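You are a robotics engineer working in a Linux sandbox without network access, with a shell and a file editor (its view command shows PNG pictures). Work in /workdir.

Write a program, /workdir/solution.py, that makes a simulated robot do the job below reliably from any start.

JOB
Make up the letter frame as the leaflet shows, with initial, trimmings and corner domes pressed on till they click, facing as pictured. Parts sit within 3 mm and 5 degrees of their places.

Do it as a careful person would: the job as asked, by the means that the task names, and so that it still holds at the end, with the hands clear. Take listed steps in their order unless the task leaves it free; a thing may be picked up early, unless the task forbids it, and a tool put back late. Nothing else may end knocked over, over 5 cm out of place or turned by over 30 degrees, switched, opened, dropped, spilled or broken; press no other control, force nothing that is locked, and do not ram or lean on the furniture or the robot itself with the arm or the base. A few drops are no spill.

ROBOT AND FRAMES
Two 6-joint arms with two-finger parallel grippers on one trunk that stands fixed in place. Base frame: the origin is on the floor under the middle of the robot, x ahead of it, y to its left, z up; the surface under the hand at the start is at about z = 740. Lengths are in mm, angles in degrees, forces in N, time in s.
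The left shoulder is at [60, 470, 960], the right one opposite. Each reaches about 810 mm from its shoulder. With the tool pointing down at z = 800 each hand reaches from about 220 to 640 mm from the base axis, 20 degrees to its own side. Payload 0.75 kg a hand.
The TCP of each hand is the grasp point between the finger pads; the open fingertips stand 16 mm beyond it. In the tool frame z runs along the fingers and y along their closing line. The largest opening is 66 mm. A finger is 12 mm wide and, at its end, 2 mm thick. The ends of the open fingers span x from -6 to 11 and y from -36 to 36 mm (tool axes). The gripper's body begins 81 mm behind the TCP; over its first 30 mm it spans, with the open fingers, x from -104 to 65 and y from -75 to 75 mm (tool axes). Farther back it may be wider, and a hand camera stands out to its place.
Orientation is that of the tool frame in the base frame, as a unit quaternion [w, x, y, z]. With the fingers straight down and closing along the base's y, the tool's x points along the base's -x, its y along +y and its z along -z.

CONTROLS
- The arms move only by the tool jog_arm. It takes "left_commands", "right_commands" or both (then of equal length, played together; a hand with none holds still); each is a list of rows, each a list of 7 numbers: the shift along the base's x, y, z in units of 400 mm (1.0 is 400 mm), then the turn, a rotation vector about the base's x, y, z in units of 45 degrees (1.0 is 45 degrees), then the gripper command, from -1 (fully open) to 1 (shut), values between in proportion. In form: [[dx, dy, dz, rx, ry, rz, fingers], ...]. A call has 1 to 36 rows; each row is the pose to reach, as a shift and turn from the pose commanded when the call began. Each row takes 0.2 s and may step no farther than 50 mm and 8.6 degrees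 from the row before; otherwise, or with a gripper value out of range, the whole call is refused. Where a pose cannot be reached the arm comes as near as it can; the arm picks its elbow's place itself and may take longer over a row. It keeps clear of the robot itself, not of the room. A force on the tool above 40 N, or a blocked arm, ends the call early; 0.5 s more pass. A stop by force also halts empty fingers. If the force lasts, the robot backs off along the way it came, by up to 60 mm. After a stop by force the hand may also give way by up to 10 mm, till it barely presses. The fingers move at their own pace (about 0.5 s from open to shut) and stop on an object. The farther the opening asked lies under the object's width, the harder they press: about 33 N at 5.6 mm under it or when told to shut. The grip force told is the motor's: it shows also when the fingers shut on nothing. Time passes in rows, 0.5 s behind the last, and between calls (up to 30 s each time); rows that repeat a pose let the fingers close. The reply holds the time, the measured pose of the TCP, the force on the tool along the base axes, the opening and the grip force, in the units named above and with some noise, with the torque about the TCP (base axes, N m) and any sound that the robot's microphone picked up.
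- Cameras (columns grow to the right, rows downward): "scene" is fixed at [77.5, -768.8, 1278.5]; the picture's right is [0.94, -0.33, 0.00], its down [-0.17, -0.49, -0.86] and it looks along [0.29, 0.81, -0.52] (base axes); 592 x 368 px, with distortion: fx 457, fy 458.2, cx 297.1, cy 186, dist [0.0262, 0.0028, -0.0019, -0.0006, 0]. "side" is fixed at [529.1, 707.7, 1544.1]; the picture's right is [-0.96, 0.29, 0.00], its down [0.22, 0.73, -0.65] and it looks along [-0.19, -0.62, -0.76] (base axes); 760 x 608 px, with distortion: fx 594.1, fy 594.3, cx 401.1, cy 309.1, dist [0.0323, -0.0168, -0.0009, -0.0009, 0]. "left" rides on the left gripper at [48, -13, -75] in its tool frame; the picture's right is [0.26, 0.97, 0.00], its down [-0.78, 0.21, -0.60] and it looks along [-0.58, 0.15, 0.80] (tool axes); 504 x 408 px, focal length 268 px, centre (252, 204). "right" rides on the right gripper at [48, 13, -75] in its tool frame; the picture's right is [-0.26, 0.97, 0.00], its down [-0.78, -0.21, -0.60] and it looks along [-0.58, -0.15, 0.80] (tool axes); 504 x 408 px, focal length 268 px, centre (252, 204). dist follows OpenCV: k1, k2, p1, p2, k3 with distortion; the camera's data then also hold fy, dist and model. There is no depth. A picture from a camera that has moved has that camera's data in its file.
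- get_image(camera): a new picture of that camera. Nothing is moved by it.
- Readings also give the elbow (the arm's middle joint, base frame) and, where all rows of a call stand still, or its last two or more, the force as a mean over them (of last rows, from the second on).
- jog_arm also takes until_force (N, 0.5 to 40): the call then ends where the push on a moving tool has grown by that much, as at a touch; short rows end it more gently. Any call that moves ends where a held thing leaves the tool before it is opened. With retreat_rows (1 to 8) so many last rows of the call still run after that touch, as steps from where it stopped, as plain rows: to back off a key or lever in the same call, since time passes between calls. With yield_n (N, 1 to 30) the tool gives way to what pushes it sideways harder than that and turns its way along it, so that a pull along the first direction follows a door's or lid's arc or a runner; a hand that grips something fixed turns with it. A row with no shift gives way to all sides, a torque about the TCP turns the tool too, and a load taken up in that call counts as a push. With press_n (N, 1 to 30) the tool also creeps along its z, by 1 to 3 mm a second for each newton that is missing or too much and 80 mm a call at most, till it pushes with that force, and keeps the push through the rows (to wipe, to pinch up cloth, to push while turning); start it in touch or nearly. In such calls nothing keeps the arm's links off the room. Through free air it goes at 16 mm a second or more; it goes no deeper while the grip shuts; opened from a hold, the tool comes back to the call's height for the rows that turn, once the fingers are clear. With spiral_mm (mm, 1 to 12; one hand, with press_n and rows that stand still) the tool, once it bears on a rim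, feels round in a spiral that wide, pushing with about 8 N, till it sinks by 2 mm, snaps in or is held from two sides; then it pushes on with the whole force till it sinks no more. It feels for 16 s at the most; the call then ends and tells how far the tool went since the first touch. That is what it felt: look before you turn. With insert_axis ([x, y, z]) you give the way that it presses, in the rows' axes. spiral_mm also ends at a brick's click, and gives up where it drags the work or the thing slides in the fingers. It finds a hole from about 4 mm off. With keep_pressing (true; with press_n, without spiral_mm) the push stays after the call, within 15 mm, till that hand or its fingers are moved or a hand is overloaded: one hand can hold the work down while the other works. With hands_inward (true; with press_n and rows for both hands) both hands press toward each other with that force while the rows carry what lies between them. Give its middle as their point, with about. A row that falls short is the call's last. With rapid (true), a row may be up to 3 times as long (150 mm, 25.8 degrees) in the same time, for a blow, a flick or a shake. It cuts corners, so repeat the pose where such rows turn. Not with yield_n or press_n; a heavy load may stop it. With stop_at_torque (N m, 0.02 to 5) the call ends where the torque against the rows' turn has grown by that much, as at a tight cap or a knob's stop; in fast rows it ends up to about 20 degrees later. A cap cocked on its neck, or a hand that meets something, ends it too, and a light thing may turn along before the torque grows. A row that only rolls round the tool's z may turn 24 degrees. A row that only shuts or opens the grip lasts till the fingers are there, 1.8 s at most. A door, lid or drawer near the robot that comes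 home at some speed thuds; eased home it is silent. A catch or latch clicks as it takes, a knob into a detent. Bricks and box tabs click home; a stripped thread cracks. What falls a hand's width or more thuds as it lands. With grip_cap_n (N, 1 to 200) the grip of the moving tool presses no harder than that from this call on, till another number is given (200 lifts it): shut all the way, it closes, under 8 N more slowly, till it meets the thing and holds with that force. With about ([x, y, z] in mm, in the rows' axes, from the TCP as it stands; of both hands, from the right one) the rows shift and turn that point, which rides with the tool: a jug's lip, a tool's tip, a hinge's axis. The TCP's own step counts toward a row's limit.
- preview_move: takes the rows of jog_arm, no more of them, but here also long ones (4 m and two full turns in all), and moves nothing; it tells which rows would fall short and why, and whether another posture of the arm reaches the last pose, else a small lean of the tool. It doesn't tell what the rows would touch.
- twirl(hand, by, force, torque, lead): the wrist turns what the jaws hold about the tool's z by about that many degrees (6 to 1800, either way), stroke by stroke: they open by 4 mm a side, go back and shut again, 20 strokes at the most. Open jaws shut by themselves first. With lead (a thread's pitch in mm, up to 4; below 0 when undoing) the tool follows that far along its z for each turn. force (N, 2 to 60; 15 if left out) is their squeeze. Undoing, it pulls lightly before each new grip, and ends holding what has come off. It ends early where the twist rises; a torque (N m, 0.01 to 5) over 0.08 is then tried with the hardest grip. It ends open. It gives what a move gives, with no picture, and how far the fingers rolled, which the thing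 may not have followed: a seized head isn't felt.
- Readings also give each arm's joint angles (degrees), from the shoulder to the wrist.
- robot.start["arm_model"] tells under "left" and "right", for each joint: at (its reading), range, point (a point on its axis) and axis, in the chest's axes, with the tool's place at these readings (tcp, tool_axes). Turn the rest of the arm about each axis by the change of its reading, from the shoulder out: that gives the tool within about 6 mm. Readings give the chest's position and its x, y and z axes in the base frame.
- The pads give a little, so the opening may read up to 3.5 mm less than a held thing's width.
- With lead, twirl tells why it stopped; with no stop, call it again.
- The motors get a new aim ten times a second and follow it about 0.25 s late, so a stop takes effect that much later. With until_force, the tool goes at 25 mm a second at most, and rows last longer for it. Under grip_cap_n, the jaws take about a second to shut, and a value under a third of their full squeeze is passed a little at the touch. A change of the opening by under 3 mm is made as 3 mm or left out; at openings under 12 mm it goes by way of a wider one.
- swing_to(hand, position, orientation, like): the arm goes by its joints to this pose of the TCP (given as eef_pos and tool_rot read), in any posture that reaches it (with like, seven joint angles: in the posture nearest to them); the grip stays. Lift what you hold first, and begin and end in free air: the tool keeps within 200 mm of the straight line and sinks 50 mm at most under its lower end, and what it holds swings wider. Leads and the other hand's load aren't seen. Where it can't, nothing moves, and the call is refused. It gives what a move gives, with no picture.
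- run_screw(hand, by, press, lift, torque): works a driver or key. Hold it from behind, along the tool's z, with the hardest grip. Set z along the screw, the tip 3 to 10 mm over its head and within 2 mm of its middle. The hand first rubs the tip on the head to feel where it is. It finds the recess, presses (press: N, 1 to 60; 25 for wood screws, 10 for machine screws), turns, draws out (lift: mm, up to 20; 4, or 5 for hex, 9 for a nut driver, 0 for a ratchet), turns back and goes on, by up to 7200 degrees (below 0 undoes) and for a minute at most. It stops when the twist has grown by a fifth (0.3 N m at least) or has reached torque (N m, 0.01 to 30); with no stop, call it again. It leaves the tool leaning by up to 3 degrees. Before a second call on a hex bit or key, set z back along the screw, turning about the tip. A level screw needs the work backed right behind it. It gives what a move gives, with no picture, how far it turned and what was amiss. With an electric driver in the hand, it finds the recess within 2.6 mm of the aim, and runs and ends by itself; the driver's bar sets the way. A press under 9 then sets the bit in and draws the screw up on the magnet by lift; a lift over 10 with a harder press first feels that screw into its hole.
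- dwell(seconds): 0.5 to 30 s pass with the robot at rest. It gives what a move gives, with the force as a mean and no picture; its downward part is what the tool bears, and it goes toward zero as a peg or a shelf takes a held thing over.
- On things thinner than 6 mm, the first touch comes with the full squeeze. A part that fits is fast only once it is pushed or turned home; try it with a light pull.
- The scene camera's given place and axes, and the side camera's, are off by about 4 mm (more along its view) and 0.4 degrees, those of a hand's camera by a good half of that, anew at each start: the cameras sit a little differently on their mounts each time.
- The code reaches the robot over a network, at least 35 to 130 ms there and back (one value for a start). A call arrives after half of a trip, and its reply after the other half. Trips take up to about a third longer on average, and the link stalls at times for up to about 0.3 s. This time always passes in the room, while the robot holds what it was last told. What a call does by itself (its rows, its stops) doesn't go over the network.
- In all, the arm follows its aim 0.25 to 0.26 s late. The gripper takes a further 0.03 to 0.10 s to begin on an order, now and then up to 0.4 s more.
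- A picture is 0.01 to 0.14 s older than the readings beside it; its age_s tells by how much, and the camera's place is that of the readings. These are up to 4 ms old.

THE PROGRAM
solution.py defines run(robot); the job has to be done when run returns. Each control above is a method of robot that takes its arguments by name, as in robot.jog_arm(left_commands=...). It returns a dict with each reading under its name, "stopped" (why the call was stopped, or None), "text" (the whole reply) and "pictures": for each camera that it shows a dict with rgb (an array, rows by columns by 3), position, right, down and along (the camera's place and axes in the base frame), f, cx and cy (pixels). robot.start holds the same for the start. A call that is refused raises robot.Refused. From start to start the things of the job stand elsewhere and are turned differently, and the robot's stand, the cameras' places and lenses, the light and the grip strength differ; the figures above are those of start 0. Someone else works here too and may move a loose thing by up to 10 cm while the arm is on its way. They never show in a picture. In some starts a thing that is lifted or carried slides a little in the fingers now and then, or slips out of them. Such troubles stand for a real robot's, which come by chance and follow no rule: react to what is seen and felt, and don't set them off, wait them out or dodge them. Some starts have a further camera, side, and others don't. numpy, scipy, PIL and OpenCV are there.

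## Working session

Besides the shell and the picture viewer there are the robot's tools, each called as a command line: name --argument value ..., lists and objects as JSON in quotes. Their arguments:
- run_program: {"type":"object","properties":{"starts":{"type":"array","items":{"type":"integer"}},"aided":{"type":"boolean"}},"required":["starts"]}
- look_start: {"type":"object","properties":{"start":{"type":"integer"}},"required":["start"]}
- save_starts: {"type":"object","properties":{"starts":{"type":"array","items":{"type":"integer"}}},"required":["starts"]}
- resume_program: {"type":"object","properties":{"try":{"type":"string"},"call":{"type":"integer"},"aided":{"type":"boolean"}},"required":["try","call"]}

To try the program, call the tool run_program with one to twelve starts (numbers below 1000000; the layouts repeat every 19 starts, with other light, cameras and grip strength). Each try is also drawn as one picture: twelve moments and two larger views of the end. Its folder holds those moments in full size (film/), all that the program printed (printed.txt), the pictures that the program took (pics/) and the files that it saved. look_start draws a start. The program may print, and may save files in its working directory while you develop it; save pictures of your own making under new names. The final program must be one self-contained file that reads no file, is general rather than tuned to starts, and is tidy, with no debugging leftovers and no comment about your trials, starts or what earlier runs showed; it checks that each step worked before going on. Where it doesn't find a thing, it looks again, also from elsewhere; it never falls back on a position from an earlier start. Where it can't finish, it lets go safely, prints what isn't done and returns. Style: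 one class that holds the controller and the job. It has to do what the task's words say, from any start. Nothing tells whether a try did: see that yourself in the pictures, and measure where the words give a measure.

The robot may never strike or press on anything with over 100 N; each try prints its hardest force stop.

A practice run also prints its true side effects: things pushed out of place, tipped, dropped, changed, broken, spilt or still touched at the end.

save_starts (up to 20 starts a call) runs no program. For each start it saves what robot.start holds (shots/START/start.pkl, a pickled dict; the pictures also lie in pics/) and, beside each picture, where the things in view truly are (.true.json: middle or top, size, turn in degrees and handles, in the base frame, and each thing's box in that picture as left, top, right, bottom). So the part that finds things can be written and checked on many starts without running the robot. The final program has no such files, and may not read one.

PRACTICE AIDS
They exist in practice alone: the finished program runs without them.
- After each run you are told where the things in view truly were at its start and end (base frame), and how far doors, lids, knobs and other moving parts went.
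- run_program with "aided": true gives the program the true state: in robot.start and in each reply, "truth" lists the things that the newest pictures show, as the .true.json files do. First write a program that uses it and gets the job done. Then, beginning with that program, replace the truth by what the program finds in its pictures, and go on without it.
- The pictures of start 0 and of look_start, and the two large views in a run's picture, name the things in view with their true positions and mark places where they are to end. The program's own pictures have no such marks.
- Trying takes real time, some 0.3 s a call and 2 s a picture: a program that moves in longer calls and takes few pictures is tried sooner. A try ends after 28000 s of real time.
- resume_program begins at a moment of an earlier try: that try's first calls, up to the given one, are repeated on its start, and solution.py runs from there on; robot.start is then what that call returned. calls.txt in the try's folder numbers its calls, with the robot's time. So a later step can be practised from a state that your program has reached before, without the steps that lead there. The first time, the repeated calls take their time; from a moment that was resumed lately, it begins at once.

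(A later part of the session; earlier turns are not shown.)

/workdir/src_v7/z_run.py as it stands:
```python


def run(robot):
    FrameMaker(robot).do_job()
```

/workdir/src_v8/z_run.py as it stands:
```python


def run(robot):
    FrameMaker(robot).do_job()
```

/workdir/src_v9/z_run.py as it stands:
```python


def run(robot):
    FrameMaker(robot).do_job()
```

resume_program --try "036_start296" --call 1152 --aided false

```text
start 296: the program ran to its end; ended at 2438 s after 374 calls; force stops 0; side effects: none; picture: runs/041_start296/film.png
truly, at the start (base frame, mm): long moulding middle [591.0, 177.0, 746.0], turned -6.0 degrees; short moulding middle [477.0, 236.0, 746.0], turned -1.0 degrees; long moulding middle [551.0, 315.0, 746.0], turned -5.0 degrees; short moulding middle [576.0, 395.0, 746.0], turned -5.0 degrees; mount card middle [430.0, 58.0, 752.0], turned 6.0 degrees; dotted initial middle [420.0, -83.0, 746.0], turned -45.0 degrees; corner dome middle [479.0, -221.0, 751.0], turned -87.0 degrees; corner dome middle [487.0, -395.0, 751.0], turned -87.0 degrees; corner dome middle [542.0, -276.0, 751.0], turned -87.0 degrees; corner dome middle [604.0, -332.0, 751.0], turned -87.0 degrees; large rose middle [602.0, -274.0, 755.0], turned -87.0 degrees; large rose middle [484.0, -337.0, 755.0], turned -17.0 degrees; small rose middle [539.0, -218.0, 753.0], turned -57.0 degrees; small rose middle [667.0, -387.0, 753.0], turned 53.0 degrees; medium rose middle [547.0, -392.0, 754.0], turned -77.0 degrees; leaf sprig middle [667.0, -219.0, 753.0], turned -37.0 degrees
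truly, at the end (base frame, mm): long moulding middle [591.0, 177.0, 746.0], turned -6.0 degrees; short moulding middle [477.0, 236.0, 746.0], turned -1.0 degrees; long moulding middle [551.0, 315.0, 746.0], turned -5.0 degrees; short moulding middle [576.0, 395.0, 746.0], turned -5.0 degrees; mount card middle [607.0, 20.0, 750.0], turned -89.0 degrees; dotted initial middle [607.0, 20.0, 758.0], turned -90.0 degrees; corner dome middle [480.0, -221.0, 751.0], turned -87.0 degrees; corner dome middle [488.0, -395.0, 751.0], turned -87.0 degrees; corner dome middle [543.0, -276.0, 751.0], turned -87.0 degrees; corner dome middle [605.0, -331.0, 751.0], turned -87.0 degrees; large rose middle [632.0, -46.0, 759.0], turned -88.0 degrees; large rose middle [546.0, 88.0, 759.0], turned -90.0 degrees; small rose middle [597.0, -29.0, 757.0], turned -91.0 degrees; small rose middle [585.0, 73.0, 757.0], turned -90.0 degrees; medium rose middle [570.0, -53.0, 758.0], turned -90.0 degrees; leaf sprig middle [539.0, -48.0, 757.0], turned -86.0 degrees
calls 374 pictures 59 cpu 20
```

resume_program --try "035_start201" --call 1159 --aided false

```text
start 201: the program ran to its end; ended at 2296 s after 154 calls; force stops 0; side effects: none; picture: runs/042_start201/film.png
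truly, at the start (base frame, mm): long moulding middle [590.0, 177.0, 746.0], turned -6.0 degrees; short moulding middle [477.0, 236.0, 746.0], turned 0.0 degrees; long moulding middle [551.0, 316.0, 746.0], turned -5.0 degrees; short moulding middle [576.0, 395.0, 746.0], turned -5.0 degrees; mount card middle [430.0, 58.0, 752.0], turned 6.0 degrees; dotted initial middle [420.0, -83.0, 746.0], turned -45.0 degrees; corner dome middle [479.0, -221.0, 751.0], turned -87.0 degrees; corner dome middle [487.0, -395.0, 751.0], turned -87.0 degrees; corner dome middle [542.0, -276.0, 751.0], turned -87.0 degrees; corner dome middle [604.0, -331.0, 751.0], turned -87.0 degrees; large rose middle [602.0, -273.0, 755.0], turned -87.0 degrees; large rose middle [485.0, -337.0, 755.0], turned -17.0 degrees; small rose middle [539.0, -218.0, 753.0], turned -57.0 degrees; small rose middle [667.0, -387.0, 753.0], turned 53.0 degrees; medium rose middle [547.0, -392.0, 754.0], turned -77.0 degrees; leaf sprig middle [667.0, -219.0, 753.0], turned -37.0 degrees
truly, at the end (base frame, mm): long moulding middle [590.0, 177.0, 746.0], turned -6.0 degrees; short moulding middle [477.0, 236.0, 746.0], turned 0.0 degrees; long moulding middle [551.0, 316.0, 746.0], turned -5.0 degrees; short moulding middle [576.0, 395.0, 746.0], turned -5.0 degrees; mount card middle [607.0, 20.0, 750.0], turned -89.0 degrees; dotted initial middle [607.0, 19.0, 758.0], turned -90.0 degrees; corner dome middle [480.0, -221.0, 751.0], turned -87.0 degrees; corner dome middle [488.0, -395.0, 751.0], turned -87.0 degrees; corner dome middle [542.0, -276.0, 751.0], turned -87.0 degrees; corner dome middle [605.0, -331.0, 751.0], turned -87.0 degrees; large rose middle [632.0, -47.0, 759.0], turned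 -89.0 degrees; large rose middle [546.0, 87.0, 759.0], turned -89.0 degrees; small rose middle [597.0, -30.0, 757.0], turned -91.0 degrees; small rose middle [585.0, 72.0, 757.0], turned -90.0 degrees; medium rose middle [570.0, -54.0, 758.0], turned -91.0 degrees; leaf sprig middle [685.0, -216.0, 753.0], turned 113.0 degrees
No grip found for the leaf sprig; looking again.
No grip found for the leaf sprig; looking again.
No grip found for the leaf sprig; looking again.
No grip found for the leaf sprig; looking again.
No grip found for the leaf sprig; looking again.
No grip found for the leaf sprig; looking again.
No grip found for the leaf sprig; looking again.
No grip found for the leaf sprig; looking again.
No grip found for the leaf sprig; looking again.
FAILED leaf sprig the leaf sprig would not go on
calls 154 pictures 38 cpu 43
```

```bash
cd /workdir; grep -v 'truth\| survey \| hover \| at \| push \| set ' runs/040_start288/trace.txt | cut -c1-120 | head -50; echo; grep -v 'truth\| survey \| hover \| at \|upright' runs/041_start296/trace.txt | cut -c1-120 | tail -42 | grep -v ' push \| rise '; echo; head -22 runs/042_start201/trace.txt | cut -c1-120
```

```text
8 ===== corner dome [104.0 79.0] cpu 0
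12 inspect corner dome 0.59 0.58 [305.5 -305.0 744.0] 14.71 [-0.5 0.1]
19 askew 0.60 [306.1 -304.6 756.0] 168.35 -0.90
19 upright 0.50
19 plan right 31.28 tilt 145.00 rest ([290.5 -3.0 748.0] -169.26)
23 above right 0.65 [-0.2 0.5]
40 shut 14.70 0.89 [-0.0 -0.1 -0.4] 0.03
52 down 5.26
58 inspect corner dome 0.04 0.21 [287.4 6.2 740.0] -168.06 [-3.1 9.2]
65 askew 0.34 [289.0 18.5 741.7] 45.98 -4.05
65 upright 0.13
65 inspect corner dome 0.69 0.82 [292.0 17.7 740.0] -12.67 [4.7 11.5]
65 inspect corner dome 0.70 0.81 [287.3 18.8 740.0] -14.75 [-0.1 12.5]
65 plan right 2.48 tilt 20.00 rest (lean 0.00 False)
68 above right 0.74 [-3.1 1.7] -0.00
75 rise 0.43
80 between 0.53 [-0.3 0.9] -0.00
85 shut 15.00 0.83 [0.1 -0.8 0.1] 0.09
103 felt 6.80 0.28 [1.9 -2.5]
230 down 0.98
236 inspect corner dome 0.44 0.78 [293.7 17.5 740.0] -17.52 [1.6 -0.2]
244 askew 0.77 [293.1 17.6 753.2] 172.51 0.14
244 upright 0.71
244 plan right 32.61 tilt 135.00 rest ([293.1 17.6 748.0] 100.74)
247 above right 0.50 [-0.2 0.3]
264 shut 14.80 0.80 [0.0 0.2 0.5] 0.25
281 down 4.33
286 inspect corner dome 0.39 0.53 [297.2 22.9 740.0] 14.27 [4.1 5.2]
295 askew 0.88 [291.6 21.8 748.7] 92.50 0.44
295 upright 0.47
295 plan left 0.63 tilt 55.00 rest ([230.5 -3.8 740.0] -149.26)
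299 above left 0.88 [-0.2 -0.0]
316 shut 15.00 0.82 [0.0 -0.1 0.8] -0.07
330 down -0.41
336 inspect corner dome 0.44 0.83 [231.3 -7.9 740.0] -1.45 [0.7 -4.1]
344 askew 0.80 [232.4 -7.2 740.4] 6.07 -0.40
344 upright 0.76
344 inspect corner dome 0.57 0.93 [232.0 -7.6 740.0] 13.93 [0.8 0.2]
344 inspect corner dome 0.56 0.92 [231.4 -7.1 740.0] 8.51 [0.2 0.8]
344 plan right 2.48 tilt 20.00 rest (lean 0.00 False)
350 above right 0.92 [-0.9 0.3] -0.00
357 rise 0.27
364 between 0.84 [-0.1 -0.1] -0.00
369 shut 14.80 0.71 [0.2 0.0 -0.3] -0.05
388 felt 6.49 0.31 [3.4 -2.9]
529 down 0.37
535 inspect corner dome 0.42 0.83 [231.8 -7.6 740.0] -2.48 [-0.2 0.0]
542 askew 0.88 [232.2 -7.6 739.8] 1.52 -0.36
542 upright 0.88
542 inspect corner dome 0.57 0.93 [232.3 -7.8 740.0] 9.66 [0.5 -0.2]

153 unsure 0.33 [5.7 -1.7 1.5] 0.03
156 unsure 0.32 [0.0 5.2 1.5] -7.62
159 inspect leaf sprig 0.45 0.38 [537.4 -49.8 747.8] -91.30 [-2.1 -7.9]
167 askew 0.66 [537.5 -49.1 752.5] 36.13 0.35
167 plan right 5.64 tilt 15.00 rest ([389.7 3.2 740.0] 14.60)
171 above right 0.73 [-0.3 0.4]
189 shut 13.60 0.65 [-0.4 -0.5 0.1] -0.21
202 down 1.14
208 inspect leaf sprig 0.47 0.80 [391.2 6.8 740.0] 14.45 [1.4 3.7]
216 askew 0.72 [391.5 6.8 740.9] 0.20 0.90
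216 inspect leaf sprig 0.51 0.79 [391.3 6.9 740.0] 14.51 [0.1 0.1]
216 inspect leaf sprig 0.43 0.35 [396.1 -4.8 740.0] 8.70 [5.0 -11.6]
216 plan left 20.97 tilt 40.00 rest (lean 12.00 True)
220 above left 0.61 [2.9 1.5] -0.33
238 between 0.76 [-0.1 0.0] -0.58
243 shut 13.60 0.69 [0.2 -0.5 0.0] 0.40
258 felt 2.18 0.75 [-2.0 0.2]
270 set 0.00 0.00 2.79 False
275 unsure 0.51 [2.3 1.1 0.0] 1.92
280 placed 0.68 [-0.0 0.1 0.0] 4.45
280 straighten right 0.80 -4.45
291 twisted 0.00
295 placed 0.75 [-0.3 0.9 1.5] -8.69
295 straighten right 0.79 8.69
305 twisted 0.30
309 unsure 0.44 [-0.0 0.3 1.5] -10.04
313 placed 0.68 [-0.1 0.3 1.5] 6.93
313 straighten right 0.81 -6.93
322 twisted 0.00
326 placed 0.75 [0.0 0.9 1.5] -6.26
326 straighten right 0.79 6.26
336 twisted 0.00
340 placed 0.75 [-0.2 0.9 1.5] 4.15
   >> 352 heard: snap
353 pressed right 0.96 0.68 [0.7 0.2] (0 0) -1.52 True
357 placed 0.66 [0.0 0.2 1.5] 4.24

8 ===== leaf sprig [59.0 -50.0] cpu 1
13 inspect leaf sprig 0.51 0.78 [660.5 -215.1 744.0] -37.63 [0.5 0.9]
13 plan right 30.45 tilt 40.00 rest ([389.7 -25.8 740.0] -15.39)
17 above right 0.77 [-0.6 0.3] 0.11
32    push -0.1/7 0.1/2 side [0.4 0.1]
32 rise -0.41
37 between 0.75 [-0.1 -0.2] -0.05
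42 shut 0.00 0.09 [-3.3 -0.2 -0.1] 0.27
48 inspect leaf sprig 0.49 0.40 [679.5 -220.0 744.0] -8.78 [19.0 -4.9]
55 askew 0.37 [679.6 -219.5 767.0] 171.64 5.16
55 upright 0.31
55 inspect leaf sprig 0.48 0.76 [689.9 -228.5 744.0] 111.86 [10.4 -8.5]
55 inspect leaf sprig 0.45 0.72 [690.6 -228.6 744.0] 111.87 [11.1 -8.6]
55 truth ()
55 plan right 331.25 tilt 10.00 rest ([389.7 -25.8 740.0] -15.39)
58 inspect leaf sprig 0.50 0.76 [690.5 -228.0 744.0] 112.16 [0.6 0.5]
65 askew 0.74 [690.0 -227.8 743.1] 1.28 -1.10
65 upright 0.74
65 inspect leaf sprig 0.46 0.35 [679.7 -222.1 744.0] 28.92 [-10.7 5.9]
65 inspect leaf sprig 0.48 0.76 [691.1 -228.6 744.0] 112.04 [0.6 -0.6]
65 truth ()
65 plan right 331.24 tilt 10.00 rest ([389.7 -25.8 740.0] -15.39)
```

```bash
cd /workdir; ls; cat mk.sh; wc -l src/*.py; grep -n "trace" src/*.py | wc -l
```

```text
ba.pkl
ba.py
base.py
beads.pkl
boards.pkl
cal0.pkl
charts.pkl
dry.py
dv.py
e1.py
e2.py
e3.py
e4.py
e5.py
e6.py
ed.py
errs.pkl
fly.pkl
geo.py
inst.py
k.pkl
kin.py
lib.py
lib_old.py
mk.sh
mock.py
mock.txt
mont.py
p1.py
p1.txt
p2.txt
pics
placed.pkl
plans.py
r66.pkl
raw.py
recal.py
resume.py
resume2.py
runs
sheet.py
shots
shp.py
shp0.pkl
shp1.pkl
shp2.pkl
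shp2.py
shp3.pkl
solution.py
src
src_v1
src_v2
src_v3
src_v4
src_v5
src_v6
src_v7
src_v8
src_v9
st.py
start0
t.png
t1.py
t10.py
t100.py
t101.py
t102.py
t103.py
t104.py
t105.py
t106.py
t107.py
t108.py
t109.py
t11.py
t110.py
t111.py
t112.py
t113.py
t114.py
t115.py
t116.py
t117.py
t118.py
t119.py
t12.py
t120.py
t121.py
t122.py
t123.py
t124.py
t125.py
t13.py
t14.py
t15.py
t16.py
t17.py
t18.py
t19.py
t2.py
t20.py
t21.py
t22.py
t23.py
t24.py
t25.py
t26.py
t27.py
t3.py
t30.py
t31.py
t32.py
t33.py
t34.py
t35.py
t36.py
t37.py
t38.py
t39.py
t4.py
t40.py
t41.py
t42.py
t43.py
t44.py
t45.py
t46.py
t47.py
t5.py
t50.py
t51.py
t52.py
t53.py
t54.py
t6.py
t60.py
t61.py
t62.py
t63.py
t64.py
t65.py
t66.py
t67.py
t68.py
t69.py
t7.py
t70.py
t71.py
t72.py
t73.py
t8.py
t80.py
t81.py
t82.py
t83.py
t84.py
t85.py
t86.py
t87.py
t88.py
t89.py
t9.py
t90.py
t91.py
t92.py
t93.py
t94.py
t95.py
t96.py
t97.py
t98.py
t99.py
tq.py
tr.py
tru.py
v
v.png
v1.png
why.py
x_sus.py
#!/bin/bash
# mk.sh [experiment]: builds solution.py
cd /workdir/src
if [ -z "$1" ]; then cat a_head.py b_kit.py c_vision.py d_motion.py e_job.py z_run.py > ../solution.py
else cat a_head.py b_kit.py c_vision.py d_motion.py $(ls e_job.py 2>/dev/null) dev.py $1 > ../solution.py; fi
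cat a_head.py b_kit.py c_vision.py d_motion.py $(ls e_job.py 2>/dev/null) > ../lib.py
   214 src/a_head.py
   259 src/b_kit.py
   369 src/c_vision.py
   357 src/d_motion.py
    76 src/dev.py
    29 src/e10.py
     4 src/e11.py
     5 src/e12.py
    23 src/e13.py
    39 src/e14.py
    16 src/e15.py
    15 src/e16.py
    20 src/e17.py
    17 src/e18.py
     5 src/e19.py
    34 src/e7.py
     8 src/e8.py
    17 src/e9.py
   659 src/e_job.py
    95 src/x0.py
    55 src/x1.py
     4 src/z_run.py
  2320 total
58
```

```bash
cd /workdir/src; cat e_job.py
```

```text
    # ------------------------------------------------------------ finding the parts

    def look_at(self, points, distance, headings=range(0, 360, 15), unlike=()):
        """A picture of some points, from as steeply above and with as little strain as can be.

        Given earlier views, it is taken by the same hand from another side than those.
        """
        heading, tilt, farther = np.array(list(product(headings, range(-15, 50, 10), (0, .4, .9)))).T
        middle, choices = points.mean(0), []
        for hand in HANDS:
            centre = moved(CAMERA_MOUNT[hand], np.outer(distance * (1 + farther), [0, -.366, .93]))
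            poses = shift(*middle) @ turn(2, heading) @ turn(1, 180 - tilt) @ shift(*-centre.T)
            lowest = moved(poses, hand_points(hand, FULL_OPENING))
            poses = shift(z=np.maximum((self.floor_for_travel(lowest) - lowest[..., 2]).max(1), 0)) @ poses
            cameras = Record(**{**vars(self.open_view[hand]), 'pose': poses @ CAMERA_MOUNT[hand]})
            shown = sample(cv2.erode(cameras.clear, np.ones((21, 21))), project(cameras, points)).mean(1)
            world = moved(poses, hand_points(hand, FULL_OPENING))
            beyond = np.maximum(self.past_leaflet(world), 170 - world[..., 0]).max(1)
            costs = (strain(backward(hand, poses)) + 15 * (1 - shown) + ((tilt + 10) / 25) ** 2 + 30 * farther
                     + np.maximum(beyond, 0) / 3 + (hand != self.active) * (1 + 6 * len(unlike)))
            for other in unlike:
                rays = [(pose[..., :3, 3] - middle) / distance for pose in (cameras.pose, other.pose)]
                costs += 10 * np.exp(-(norm(rays[0] - rays[1], axis=1) / .6) ** 2)
            choices.append((costs.min(), hand, poses[costs.argmin()]))
        _, hand, pose = min(choices, key=lambda choice: choice[0])
        self.travel(hand, pose, FULL_OPENING)
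        return self.look(hand)

    def close_view(self, kind, pose, unlike=()):
        return self.look_at(moved(pose, kind.corners), 130 + .6 * kind.size, unlike=unlike)

    def level_at(self, x, y):
        """Height of the fitted card or mouldings, the board, the tray's floor or the table at a spot."""
        fitted = [(part.kind.corners, part.pose) for part in self.parts if part.done and not part.kind.clicks]
        for corners, pose in fitted + [(BOARD.solids[0], self.board), (TRAY.corners, self.tray)]:
            *half, top = corners.max(0)
            if (abs(spot_of(inverse(pose), (x, y, 0))[:2]) < half).all():
                return pose[2, 3] + top
        return TABLE_TOP

    def lying(self, kind, x, y, yaw):
        """The pose of a part that lies level at a spot; the card may lie on its riser."""
        raised = kind.shape is CARD and self.riser is not None and norm(self.riser[:2, 3] - [x, y]) < 20
        return flat(x, y, RISER_TOP if raised else self.level_at(x, y), yaw)

    def table_chart(self, views, corner, cells, pitch, aside=0):
        chart = mosaic(views, corner, cells, pitch, aside)
        paint(chart.free, corner, pitch, TABLE, self.board, 1)
        return chart

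    def plausible(self, chart, kind):
        """Weights for where a kind may lie: left of the next kit, small parts mostly in the tray,
        and less so where it was sought in vain."""
        x, y = np.moveaxis(chart.grid, -1, 0)
        weights = np.float32(y > self.right_limit) * chart.free
        if kind.size < 60:
            weights *= .6 * (x < self.board[0, 3] + 120)
            for shape, pose, scale, weight in ((TRAY_RIM, self.tray, 1.05, .15), (TRAY.shape, self.tray, .93, 1),
                                               (RISER, self.riser, 1, .15)):
                if pose is not None:
                    paint(weights, chart.corner, chart.pitch, shape, pose @ np.diag([scale, scale, 1, 1]), weight)
        for doubted, spot in self.doubts:
            if doubted is kind:
                weights[norm(chart.grid - spot, axis=-1) < 15] *= .7
        return weights

    def survey(self, sought=None):
        """Looks the whole table over, each time from other places; tells whether all loose parts show."""
        variant, views = self.surveys % 3, []
        self.surveys += 1
        for u, v in ((-340, -165), (-340, 20), (-115, -165), (-115, 0), (115, 0), (115, -165), (330, -165), (330, 20)):
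            spot = spot_of(self.board, (u, v - 15 * variant, 0))
            headings = np.arange(-20, 21, 10) - np.sign(spot[1]) * 25 * variant
            views.append(self.look_at(moved(shift(*spot), circle(20, 0)), 320 - 30 * variant, headings=headings))
        steep, chart = (self.table_chart(views, MAP_CORNER, tuple(MAP_SIZE // 2), 2., aside)
                        for aside in (0, 120 * (variant > 0)))    # a slanting view has other glare
        _, x, y, yaw = best_match(steep, TRAY)
        self.tray = flat(x, y, TRAY_FLOOR, yaw)
        self.right_limit = moved(self.tray, TRAY_RIM.solids[0])[:, 1].min() - 10
        return self.share_out(chart, sought)

    def share_out(self, chart, sought):
        """Gives each loose part its best patch, the sought kind and then the clearest first."""
        queue, complete = [], True
        for part in self.parts:
            if part.done:
                strike_out(chart, part)
            else:
                queue.append((np.inf, part))
        while queue:
            _, part = queue.pop(0)
            score, x, y, yaw = best_match(chart, part.kind, self.plausible(chart, part.kind))
            evidence = score * np.sqrt(part.kind.size) * (1.5 if part.kind is sought else 1)
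            if queue and evidence < queue[0][0]:
                queue = [(min(bound, evidence) if other.kind is part.kind else bound, other) for bound, other in queue]
                queue = sorted([(evidence, part)] + queue, key=lambda entry: -entry[0])
            elif score > .13:
                part.pose = self.lying(part.kind, x, y, yaw)
                strike_out(chart, part)
            else:
                complete = False
        return complete

    def find_near(self, view, part):
        """The best level pose of a part in a view of where it was thought to lie, and its score."""
        kind, expected = part.kind, part.pose[:2, 3]
        reach = 110 + kind.size / 2
        chart = self.table_chart([view], expected - reach, (int(reach / .75),) * 2, 1.5)
        near = norm(chart.grid - expected, axis=-1) < 20
        for other in self.parts:
            if other is not part and other.pose is not None:
                strike_out(chart, other)
        if kind.size > 150:
            paint(chart.free, chart.corner, chart.pitch, kind.shape, part.pose, 1)
        match, x, y, yaw = best_match(chart, kind, np.where(near, 1, .7 * self.plausible(chart, kind)))
        if match < .1:
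            (x, y), yaw = expected, yaw_of(part.pose)
        pose, score = measure(view, kind, self.lying(kind, x, y, yaw))
        self.trace('inspect', kind.name, match, score, pose[:3, 3], yaw_of(pose), pose[:2, 3] - expected)
        return pose, score

    def inspect(self, part):
        """Looks closely at a loose part, from several sides if it may lie askew; tells whether it was measured."""
        kind, part.askew = part.kind, False
        for _ in range(3):
            expected, views = part.pose, [self.close_view(kind, part.pose)]
            part.pose, score = self.find_near(views[0], part)
            if norm((part.pose - expected)[:2, 3]) < 20:
                break
        if score > .58 and not part.suspect:
            return True
        for _ in range(2):
            views.append(self.close_view(kind, part.pose, views))
        pose, agreement = measure_askew(views, kind, part.pose)
        level = flat(*pose[:3, 3], yaw_of(pose))
        if kind.shape is CARD and self.riser is None and abs(pose[2, 3] - RISER_TOP) < 3:
            self.riser = shift(z=RISER_TOP - pose[2, 3]) @ level
            part.pose, score = self.riser, 0
        lowest = moved(pose, kind.corners)[:, 2].min() - part.pose[2, 3]
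        self.trace('askew', agreement, pose[:3, 3], slope_of(pose), lowest)
        standing, upright = best_fit(views, kind.shape, NEARBY @ part.pose, [3, 3, 1.5, 1, 1, 6])
        self.trace('upright', upright)
        clearer = agreement > np.clip(.5, upright + .04, upright + .25)
        if clearer and (slope_of(pose) > min(12, 500 / kind.size) or lowest > 3):
            part.pose, part.askew = pose, True
            return True
        part.pose, score = max([(part.pose, score)] + [self.find_near(view, part) for view in views[1:]],
                               key=lambda fit: fit[1])
        if kind.letter and score < .3 and upright > .65:    # a bead that shows no letter lies face down
            part.pose, part.askew = standing @ shift(z=BEAD_TOP) @ turn(0, 180), True
            return True
        if score < .5:
            self.doubts.append((kind, part.pose[:2, 3]))
        return score >= .5

    # ------------------------------------------------------------ choosing grips

    def fittings(self):
        """The pegs and pins of the board, and the parts that are in their places, in board axes."""
        pegs = [peg_shape(u, v, 11 if z > 5 else 7) for u, v, z in PEGS]
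        pins = [peg_shape(u, v, 19, 2.5) for u, v in PINS]
        placed = [part for part in self.parts if part.done]
        return joined(pegs + pins + [part.kind.shape for part in placed],
                      [np.eye(4)] * len(pegs + pins) + [inverse(self.board) @ part.pose for part in placed])

    def relief(self, part):
        """Height charts of all but one part, widened a little and widened by a safe margin."""
        x, y = np.mgrid[:MAP_SIZE[0], :MAP_SIZE[1]] + MAP_CORNER[:, None, None]
        leaflet = max(self.board[0, 3] + 122, moved(part.pose, part.kind.corners)[:, 0].max() + 25)
        chart = np.float32(TABLE_TOP + np.maximum.reduce([(x - leaflet) / .47, 92 * (x < 171),
                                                          85 * (y < self.right_limit - 10), 0 * x]))
        things = [(TRAY_RIM, self.tray), (TRAY.shape, self.tray), (HOLDERS, self.board), (BOARD, self.board),
                  (RISER, self.riser), (self.fittings(), self.board)]
        things += [(other.kind.shape, other.pose) for other in self.parts if other is not part and not other.done]
        for shape, pose in things:
            if pose is not None:
                paint(chart, MAP_CORNER, 1, shape, pose)
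        return [cv2.dilate(chart, cv2.getStructuringElement(cv2.MORPH_ELLIPSE, (size, size))) for size in (3, 11)]

    def grips_for(self, part, only=()):
        """Tool poses in a part's axes, with their widths and what each costs in itself."""
        kind, foot = part.kind, footing(part)
        if foot is not None:
            return face_grips(kind, foot)
        lifts = np.arange(0, min(5, kind.crowns[0][2]), 2) if part.askew else [0]
        u, v, widest, width, toll, rough, heading, tilt, roll, lift = np.array(
            [(*spot, width, toll, number >= len(kind.grips), *angles)
             for number, (spot, width, headings, tilts, toll) in enumerate(only or kind.grips + kind.rough_grips)
             for angles in product(headings, range(-175, 180, 10) if part.askew else tilts, kind.rolls, lifts)]).T
        usual = np.clip(tilt, -25, 65)
        clearance = max(kind.clearance, self.level_at(*part.pose[:2, 3]) - part.pose[2, 3] + .7)
        height = np.maximum(clearance, widest - 9) + lift + tip_drop(usual) - width / 2 * np.sin(np.radians(abs(roll)))
        ahead = np.maximum(widest - height, 0) * np.tan(np.radians(usual))
        from_below = abs(tilt) > 110
        height[from_below], ahead[from_below] = kind.crowns[0][2] - 8 - lift[from_below], 0
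        poses = flat(u, v, height, heading) @ shift(ahead) @ turn(0, roll) @ pointing(0, tilt)
        costs = toll + (np.hypot(u, v) / 45) ** 2 + abs(roll) * .8 + lift
        if part.askew:
            costs += ((part.pose @ poses)[:, 2, 1] / .2) ** 2
        else:
            costs += (tilt / np.where(tilt > 0, 30, 20)) ** 2
        for bad in part.bad_grips:
            costs += 4 * np.exp(-(norm(rotation_between(poses, bad), axis=1) / 12) ** 2)
        return Record(poses=poses, widths=width, costs=costs, rough=rough)

    def grip_costs(self, hand, grips, pose, relief, margin):
        """What each grip costs at a pose of the part, by the arm's strain and by what is in the way."""
        tools = pose @ grips.poses
        costs = np.maximum(strain(backward(hand, tools)), strain(backward(hand, shift(z=35) @ tools)))
        near_limit = (costs > 3) & (costs < 130)
        if near_limit.any():
            costs[near_limit] = np.maximum(*[strain(self.joints_for(hand, shift(z=z) @ tools[near_limit])) for z in (0, 35)])
        for width in set(grips.widths[costs < 100]):
            chosen = (costs < 100) & (grips.widths == width)
            points = hand_points(hand, min(width + margin, FULL_OPENING))
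            world = moved(tools[chosen], points)
            heights = world[..., 2] - 5 * (points[:, 2] < -30)
            hard, soft = ((sample(chart, world[..., 1::-1] - MAP_CORNER[::-1]) - heights).max(1) for chart in relief)
            costs[chosen] += 100 * (hard > 1.5) + np.clip(soft - 1.5, 0, 2)
            near_stand = (world[..., 0].min(1) < 215) & (hard <= 1.5)
            if near_stand.any():
                drop = world[near_stand, :, 2].min(1) - self.level_at(*pose[:2, 3]) + 2
                gap = stand_gap(hand, self.joints_for(hand, shift(z=-drop) @ tools[chosen][near_stand]))
                costs[np.flatnonzero(chosen)[near_stand]] += np.maximum(16 - gap, 0) * 1.5 + 60 * (gap < 4)
        return costs

    def costs_at(self, grips, pose, relief, margin):
        return np.array([self.grip_costs(hand, grips, pose, relief, margin) for hand in HANDS])

    def best_move(self, grips, costs):
        """The cheapest hand and grip, given what they cost at the ends of a move."""
        side, number = np.unravel_index((costs + grips.costs).argmin(), costs.shape)
        return Record(cost=costs[side, number] + grips.costs[number], hand=HANDS[side], grip=grips.poses[number],
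                      width=grips.widths[number], rest=None)

    def resting_places(self, part, relief):
        """Poses in which a part may be put down: where it lies, or between the arms."""
        kind = part.kind
        grid = moved(self.board, level_loop(list(product(range(-195, 196, 15), range(-200, 1, 10))), 0))
        grid[:, 2] = TABLE_TOP
        spots = [self.lying(kind, *part.pose[:2, 3], 0)[:3, 3]]
        footprint = np.vstack([kind.corners * share for share in np.linspace(0, 1.1, 12)])
        footprint = np.unique(np.round(footprint[:, :2] / 4), axis=0) * 4
        yaws = yaw_of(self.board) + np.arange(0, 360, 15 if kind.size > 50 else 30)
        taken = []
        for spot in spots + sorted(grid, key=lambda spot: np.hypot(spot[0] - 60, abs(spot[1]) + 470)):
            if len(taken) < 6 and all(norm(spot - other) > 28 for other in taken):
< truncated lines 248-385 >
...art.askew or not sure or abs(rise) > 3.5
        part.regrips, part.askew = part.regrips + (not part.askew), False
        self.let_go(hand, self.held.width + 10)

    def set_aside(self):
        """Puts the held part down wherever that is easiest."""
        held, relief = self.held, self.relief(self.held.part)
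        grips = Record(poses=inverse(held.pose)[None], widths=np.array([held.width]))
        self.put_down(min(self.resting_places(held.part, relief),
                          key=lambda rest: self.grip_costs(held.hand, grips, rest, relief, 10)[0]))
        held.part.suspect = True

    def recover(self):
        """After a stop: frees the hand, and notes where a part that slipped out or clicked has been left."""
        hand, held = self.active, self.held
        self.note(self.robot.dwell(seconds=1))
        if self.still_holding() and not self.clicked:
            self.rise(hand, 20)
            return self.set_aside()
        if held:
            pose = self.tool(hand) @ held.pose
            held.part.pose = self.lying(held.part.kind, *pose[:2, 3], yaw_of(pose))
            held.part.suspect = True
        self.let_go(hand, self.now[f'{hand}_gripper_width'] + 10)

    # ------------------------------------------------------------ fitting a part

    def feel_goal(self, goal, raised):
        """Sharpens the held part's place by setting it on the peg beside its hole, and by the sight of that peg."""
        hand, kind = self.held.hand, self.held.part.kind
        view = self.look(hand)
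        self.check_hold(view)
        rise = self.set_lightly(goal @ raised @ shift(*5 * self.held.pose[1, :3]))
        self.rise(hand, 10 - min(rise, 0), 4)
        felt = shift(z=rise if -4 < rise < 7 else 0) @ goal
        if kind.size > 60:
            self.trace('felt', rise)
            return felt
        peg = PIN_IN_HOLE if kind.shape is DOME else peg_shape(0, 0, kind.peg)
        seen, score = best_fit([view], peg, NEARBY @ felt, [3, 3, .01, .01, .01, .01], None, (3, 2, 1.3, .9, .7))
        self.trace('felt', rise, score, (inverse(pinch_frame(self.tool(hand))) @ (seen - felt))[:2, 3])
        return seen if score > .58 and norm((seen - felt)[:2, 3]) < 4 else felt

    def tool_for(self, pose):
        """The tool pose that brings the held part to a pose; one that has tipped is levelled if the arm allows."""
        held = self.held
        levelled, as_gripped = pose @ inverse(held.pose), pose @ inverse(held.first_pose)
        as_gripped[:3, 3] += pose[:3, 3] - spot_of(as_gripped, held.pose[:3, 3])
        strains = strain(self.joints_for(held.hand, np.array([levelled, as_gripped])))
        return levelled if strains[0] < strains[1] + 4 else as_gripped

    def set_on_pegs(self, ending):
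        """Lowers the held part on to its pegs, feeling round if it misses; tells whether it is on."""
        held, goal = self.held, self.board @ ending.place
        hand, kind = held.hand, held.part.kind
        raised = shift(z=kind.peg) @ ending.lean
        low, high = shift(z=[0, 28]) @ goal @ raised @ inverse(held.pose)
        if strain(self.joints_for(hand, np.array([low, high]))).max() > 125:    # it has turned in the fingers
            return False
        self.travel(hand, high)
        if ending.early or kind.size < 60:
            goal = self.feel_goal(goal, raised)
        over, misses = goal @ raised, []
        top, home = over[2, 3], kind.clicks and kind.size < 60 and not ending.early
        floor = top - kind.peg + (-1.5 if home else ending.height)
        entered = top - 2 if ending.early else top - 3 if home or ending.toll else floor + 2.5
        forces = [(force, np.inf if force < 12 else entered) for force in (4, *range(8, 24 if home else 12, 3))
                  if force < .8 * kind.squeeze]
        while len(misses) < 9 and self.check_hold(self.look(hand)):
            tool, point = self.tool_for(over), held.pose[:3, 3]
            self.lower_onto(hand, shift(*likeliest_entry(misses), -.5) @ tool, point)
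            self.trace('at', (inverse(pinch_frame(tool)) @ np.r_[spot_of(self.tool(hand), point) - over[:3, 3], 0])[:3])
            holes = sorted((spot_of(held.pose, hole) for hole in kind.holes), key=norm)
            height = self.bear_down(hand, point, forces, floor, [] if ending.toll else holes, 0 if misses else 3.5)
            self.trace('set', *pinch_frame(tool)[:2, :2].T @ likeliest_entry(misses), height - goal[2, 3], self.clicked)
            if height < entered or self.clicked:
                return True
            spot = (spot_of(self.tool(hand), point) - over[:3, 3])[:2]
            misses.append((spot, height < top - (.9 if kind.size < 60 else 2.5)))
            if height < top - 2.5:
                self.check_hold(self.look(hand))
                self.glide(hand, shift(*spot) @ self.tool_for(over), 3)
            self.rise(hand, top + 9 - spot_of(self.tool(hand), point)[2], 4)
        return False

    def press(self, part, crown, force, offset=(0, 0)):
        """Presses on a spot of a part with the shut fingertips, ever harder till it clicks."""
        heading, tilt = np.array(list(product(ALL_ROUND, range(0, 66, 5)))).T
        tips = finger_points(0, 1)
        contact = np.where(tilt[:, None] > 3, tips[0], tips[2])
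        grips = Record(poses=turn(2, heading) @ turn(1, 180 - tilt) @ shift(*-contact.T), widths=0 * tilt,
                       costs=(tilt / 25) ** 2)
        costs = self.costs_at(grips, shift(*spot_of(part.pose, crown)), self.relief(part), 0)
        move = self.best_move(grips, costs + [[2 * (hand != self.active)] for hand in HANDS])
        hand, point = move.hand, inverse(move.grip)[:3, 3]
        self.travel(hand, shift(*spot_of(part.pose, crown) + [0, 0, 30]) @ move.grip, 20)
        pose, score = locate(self.look(hand), part.kind, part.pose, 2)
        spot = spot_of(pose if score > .55 and norm((pose - part.pose)[:2, 3]) < 3.5 else part.pose, crown)
        tool = shift(*spot) @ move.grip
        self.set_fingers(hand, 0, grip_cap_n=200)
        self.lower_onto(hand, shift(*pinch_frame(tool)[:3, :3] @ [*offset, 1]) @ tool, point)
        height = self.bear_down(hand, point, [(push, np.inf) for push in range(6, force + 1, 5)],
                                self.board[2, 3] + crown[2] - 3)
        self.trace('pressed', hand, move.cost, score, (pose - part.pose)[:2, 3], offset, height - spot[2], self.clicked)
        self.rise(hand, 35)
        self.play(hand, [self.aim[hand]] * 3, 30)

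    def straighten(self, part, twist):
        """Turns a part on its peg, as far toward a twist as one grip allows."""
        relief, grips = self.relief(part), self.grips_for(part, part.kind.turning_grips)
        twist = np.clip(twist, -45, 45)
        ends = part.pose @ turn(2, [0, twist])
        swings = np.array([np.ptp(backward(hand, ends[:, None] @ grips.poses), axis=0).max(1) for hand in HANDS])
        move = self.best_move(grips, sum(self.costs_at(grips, end, relief, 8) for end in ends) + 100 * (swings > 90))
        self.trace('straighten', move.hand, move.cost, twist)
        if move.cost < 100:
            self.travel(move.hand, shift(z=33) @ part.pose @ move.grip, move.width + 8)
            pose, _ = locate(self.look(move.hand), part.kind, part.pose, 2)
            self.lower_onto(move.hand, shift(z=1) @ pose @ move.grip, PINCH)
            self.set_fingers(move.hand, 0, grip_cap_n=part.kind.squeeze)
            self.glide(move.hand, shift(z=1) @ pose @ turn(2, twist) @ move.grip, 2)
            self.trace('twisted', self.now[f'{move.hand}_gripper_width'])
            self.let_go(move.hand, move.width + 6)

    def facing_error(self, part, goal):
        """How far a part on its peg is turned from its place; None if it isn't seen there."""
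        kind, views = part.kind, []
        pose, score = locate(self.look(self.active), kind, part.pose, 2)
        while score < .6 or norm((pose - goal)[:2, 3]) > 3.5:
            self.trace('unsure', score, (inverse(goal) @ pose)[:3, 3], wrapped(yaw_of(pose) - yaw_of(goal)))
            if len(views) == 2:
                return None
            views.append(self.close_view(kind, goal, views))
            pose, score = measure(views[-1], kind, part.pose)
        self.trace('placed', score, (inverse(goal) @ pose)[:3, 3], wrapped(yaw_of(pose) - yaw_of(goal)))
        return wrapped(yaw_of(pose) - yaw_of(goal)) if kind.period else 0

    def secure(self, part, goal):
        """Presses a part on its peg till it has clicked, and turns it as pictured; tells whether it is so."""
        kind, offsets, twists = part.kind, 2 * PRESS_OFFSETS, 0
        while True:
            error = self.facing_error(part, goal)
            if error is None:
                return self.clicked
            part.pose = goal @ flat(0, 0, 0 if self.clicked else 1.5, error)
            if kind.size < 60 and abs(error) > 3 + twists / 2 and twists < 4 + abs(error) // 45:
                self.straighten(part, -error)
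                twists += 1
            elif offsets and not self.clicked:
                self.press(part, kind.crowns[0], 36, offsets.pop(0))
            else:
                break
        if abs(error) > 5 or not self.clicked:
            raise RuntimeError(f'the {kind.name} is on its peg but would not ' + ('turn' if self.clicked else 'click'))
        return True

    def anchored(self, view):
        """The view with its camera moved so that the board and its fittings show just where they are."""
        shape = self.fittings()
        shape.marks.append(BOARD.solids[0][4:])
        seen, _ = fit_outline([view], shape, self.board, [1.5, 1.5, 1.5, .3, .3, .5], None, (3, 2, 1.3, .9, .7))
        return Record(**{**vars(view), 'pose': self.board @ inverse(seen) @ view.pose})

    def bed_in(self, part, goal):
        """Sees that the card or a moulding lies flat on its pegs, tapping it down if not; tells whether it does."""
        kind = part.kind
        crowns = np.array(kind.crowns, float)
        span = crowns[0] - crowns[1]
        for taps in range(4):
            views = [self.close_view(kind, goal)]
            views.append(self.close_view(kind, goal, views))
            starts = [goal @ screw(np.r_[0, 0, lift, np.cross(span, [0, 0, 1]) / norm(span) * slope])
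                      for lift, slope in ((0, 0), (kind.peg, 0), (kind.peg / 2, 5), (kind.peg / 2, -5))]
            part.pose, score = max((best_fit(pair, kind.shape, starts, [2, 2, 3, 3, 3, 2])
                                    for pair in (views, list(map(self.anchored, views)))), key=lambda fit: fit[1])
            gaps = moved(inverse(goal) @ part.pose, crowns) - crowns
            self.trace('bedded', score, gaps, slope_of(part.pose))
            if score < .5 or abs(gaps[:, :2]).max() > 4:
                break
            if gaps[:, 2].max() < 4:
                return True
            if taps < 3:
                self.press(part, crowns[gaps[:, 2].argmax()], 11)
        return False

    def advance(self, part, place):
        """Brings a part one move nearer to its place; gives its pose there once it sits right."""
        kind = part.kind
        if not self.inspect(part):
            self.survey(kind)
            return None
        goal = self.board @ place
        gap, twist = norm((part.pose - goal)[:2, 3]), wrapped(yaw_of(part.pose) - yaw_of(goal))
        if kind.clicks and not part.askew and gap < 3.5:
            return goal if self.secure(part, goal) else None
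        if not kind.clicks and not part.askew and gap < 7 and abs(wrapped(twist, kind.period)) < 7:
            seen, goal = part.pose, goal @ turn(2, 180 * (abs(twist) > 90))
            if self.bed_in(part, goal):
                return goal
            part.pose = seen
        move = self.plan(part, place)
        self.trace('plan', move.hand, move.cost, 'tilt', 180 - slope_of(move.grip), 'rest', (move.rest[:3, 3], yaw_of(move.rest))
                   if move.rest is not None else ('lean', slope_of(move.ending.lean), move.ending.early))
        if move.cost > 100:
            print(f'No grip found for the {kind.name}; looking again.')
            part.suspect = True
        elif not self.pick_up(part, move):
            part.suspect = True
            part.bad_grips.append(move.grip)
            if len(part.bad_grips) % 2 == 0:
                self.survey(kind)
        elif move.rest is not None:
            self.put_down(move.rest)
        elif self.set_on_pegs(move.ending):
            goal = self.board @ move.ending.place
            part.pose, part.suspect = goal, True
            self.let_go(move.hand, self.held.width + 6)
            if self.secure(part, goal) if kind.clicks else self.bed_in(part, goal):
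                return goal
        else:
            part.bad_grips.append(move.grip)
            self.set_aside()
        return None

    def fit_part(self, name, place):
        """Does one step of the leaflet, trying again where something goes wrong."""
        self.clicked = stopped = False
        for _ in range(self.TRIES):
            try:
                if stopped:
                    self.recover()
                    stopped = False
                loose = [part for part in self.parts if part.kind.name == name and not part.done]
                if all(part.pose is None for part in loose):
                    self.survey(KINDS[name])
                    continue
                part = min((part for part in loose if part.pose is not None),
                           key=lambda part: norm((part.pose - self.board @ place)[:2, 3]))
                goal = self.advance(part, place)
                if goal is not None:
                    part.pose, part.done = goal, True
                    return
            except (InterruptedError, self.robot.Refused) as stop:
                print(stop)
                self.trace('STOP', stop)
                stopped = True
        raise RuntimeError(f'the {name} would not go on')

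    def trace(self, *values):
        pass

    def withdraw(self):
        """Puts down what is still held and takes the hand clear."""
        for _ in range(3):
            try:
                if self.held:
                    self.recover()
                if self.active:
                    self.park(self.active)
                return
            except (InterruptedError, self.robot.Refused) as stop:
                print(stop)

    def do_job(self):
        try:
            self.prepare()
            while not self.survey() and self.surveys < 3:
                print('Not all parts were seen; looking again.')
            for name, *place in STEPS:
                self.fit_part(name, flat(*place))
        except (RuntimeError, InterruptedError, self.robot.Refused) as trouble:
            print('Stopped:', trouble)
        self.withdraw()
        missing = [part.kind.name for part in self.parts if not part.done]
        print('Not done: ' + ', '.join(missing) if missing else 'The frame is made up.')
```

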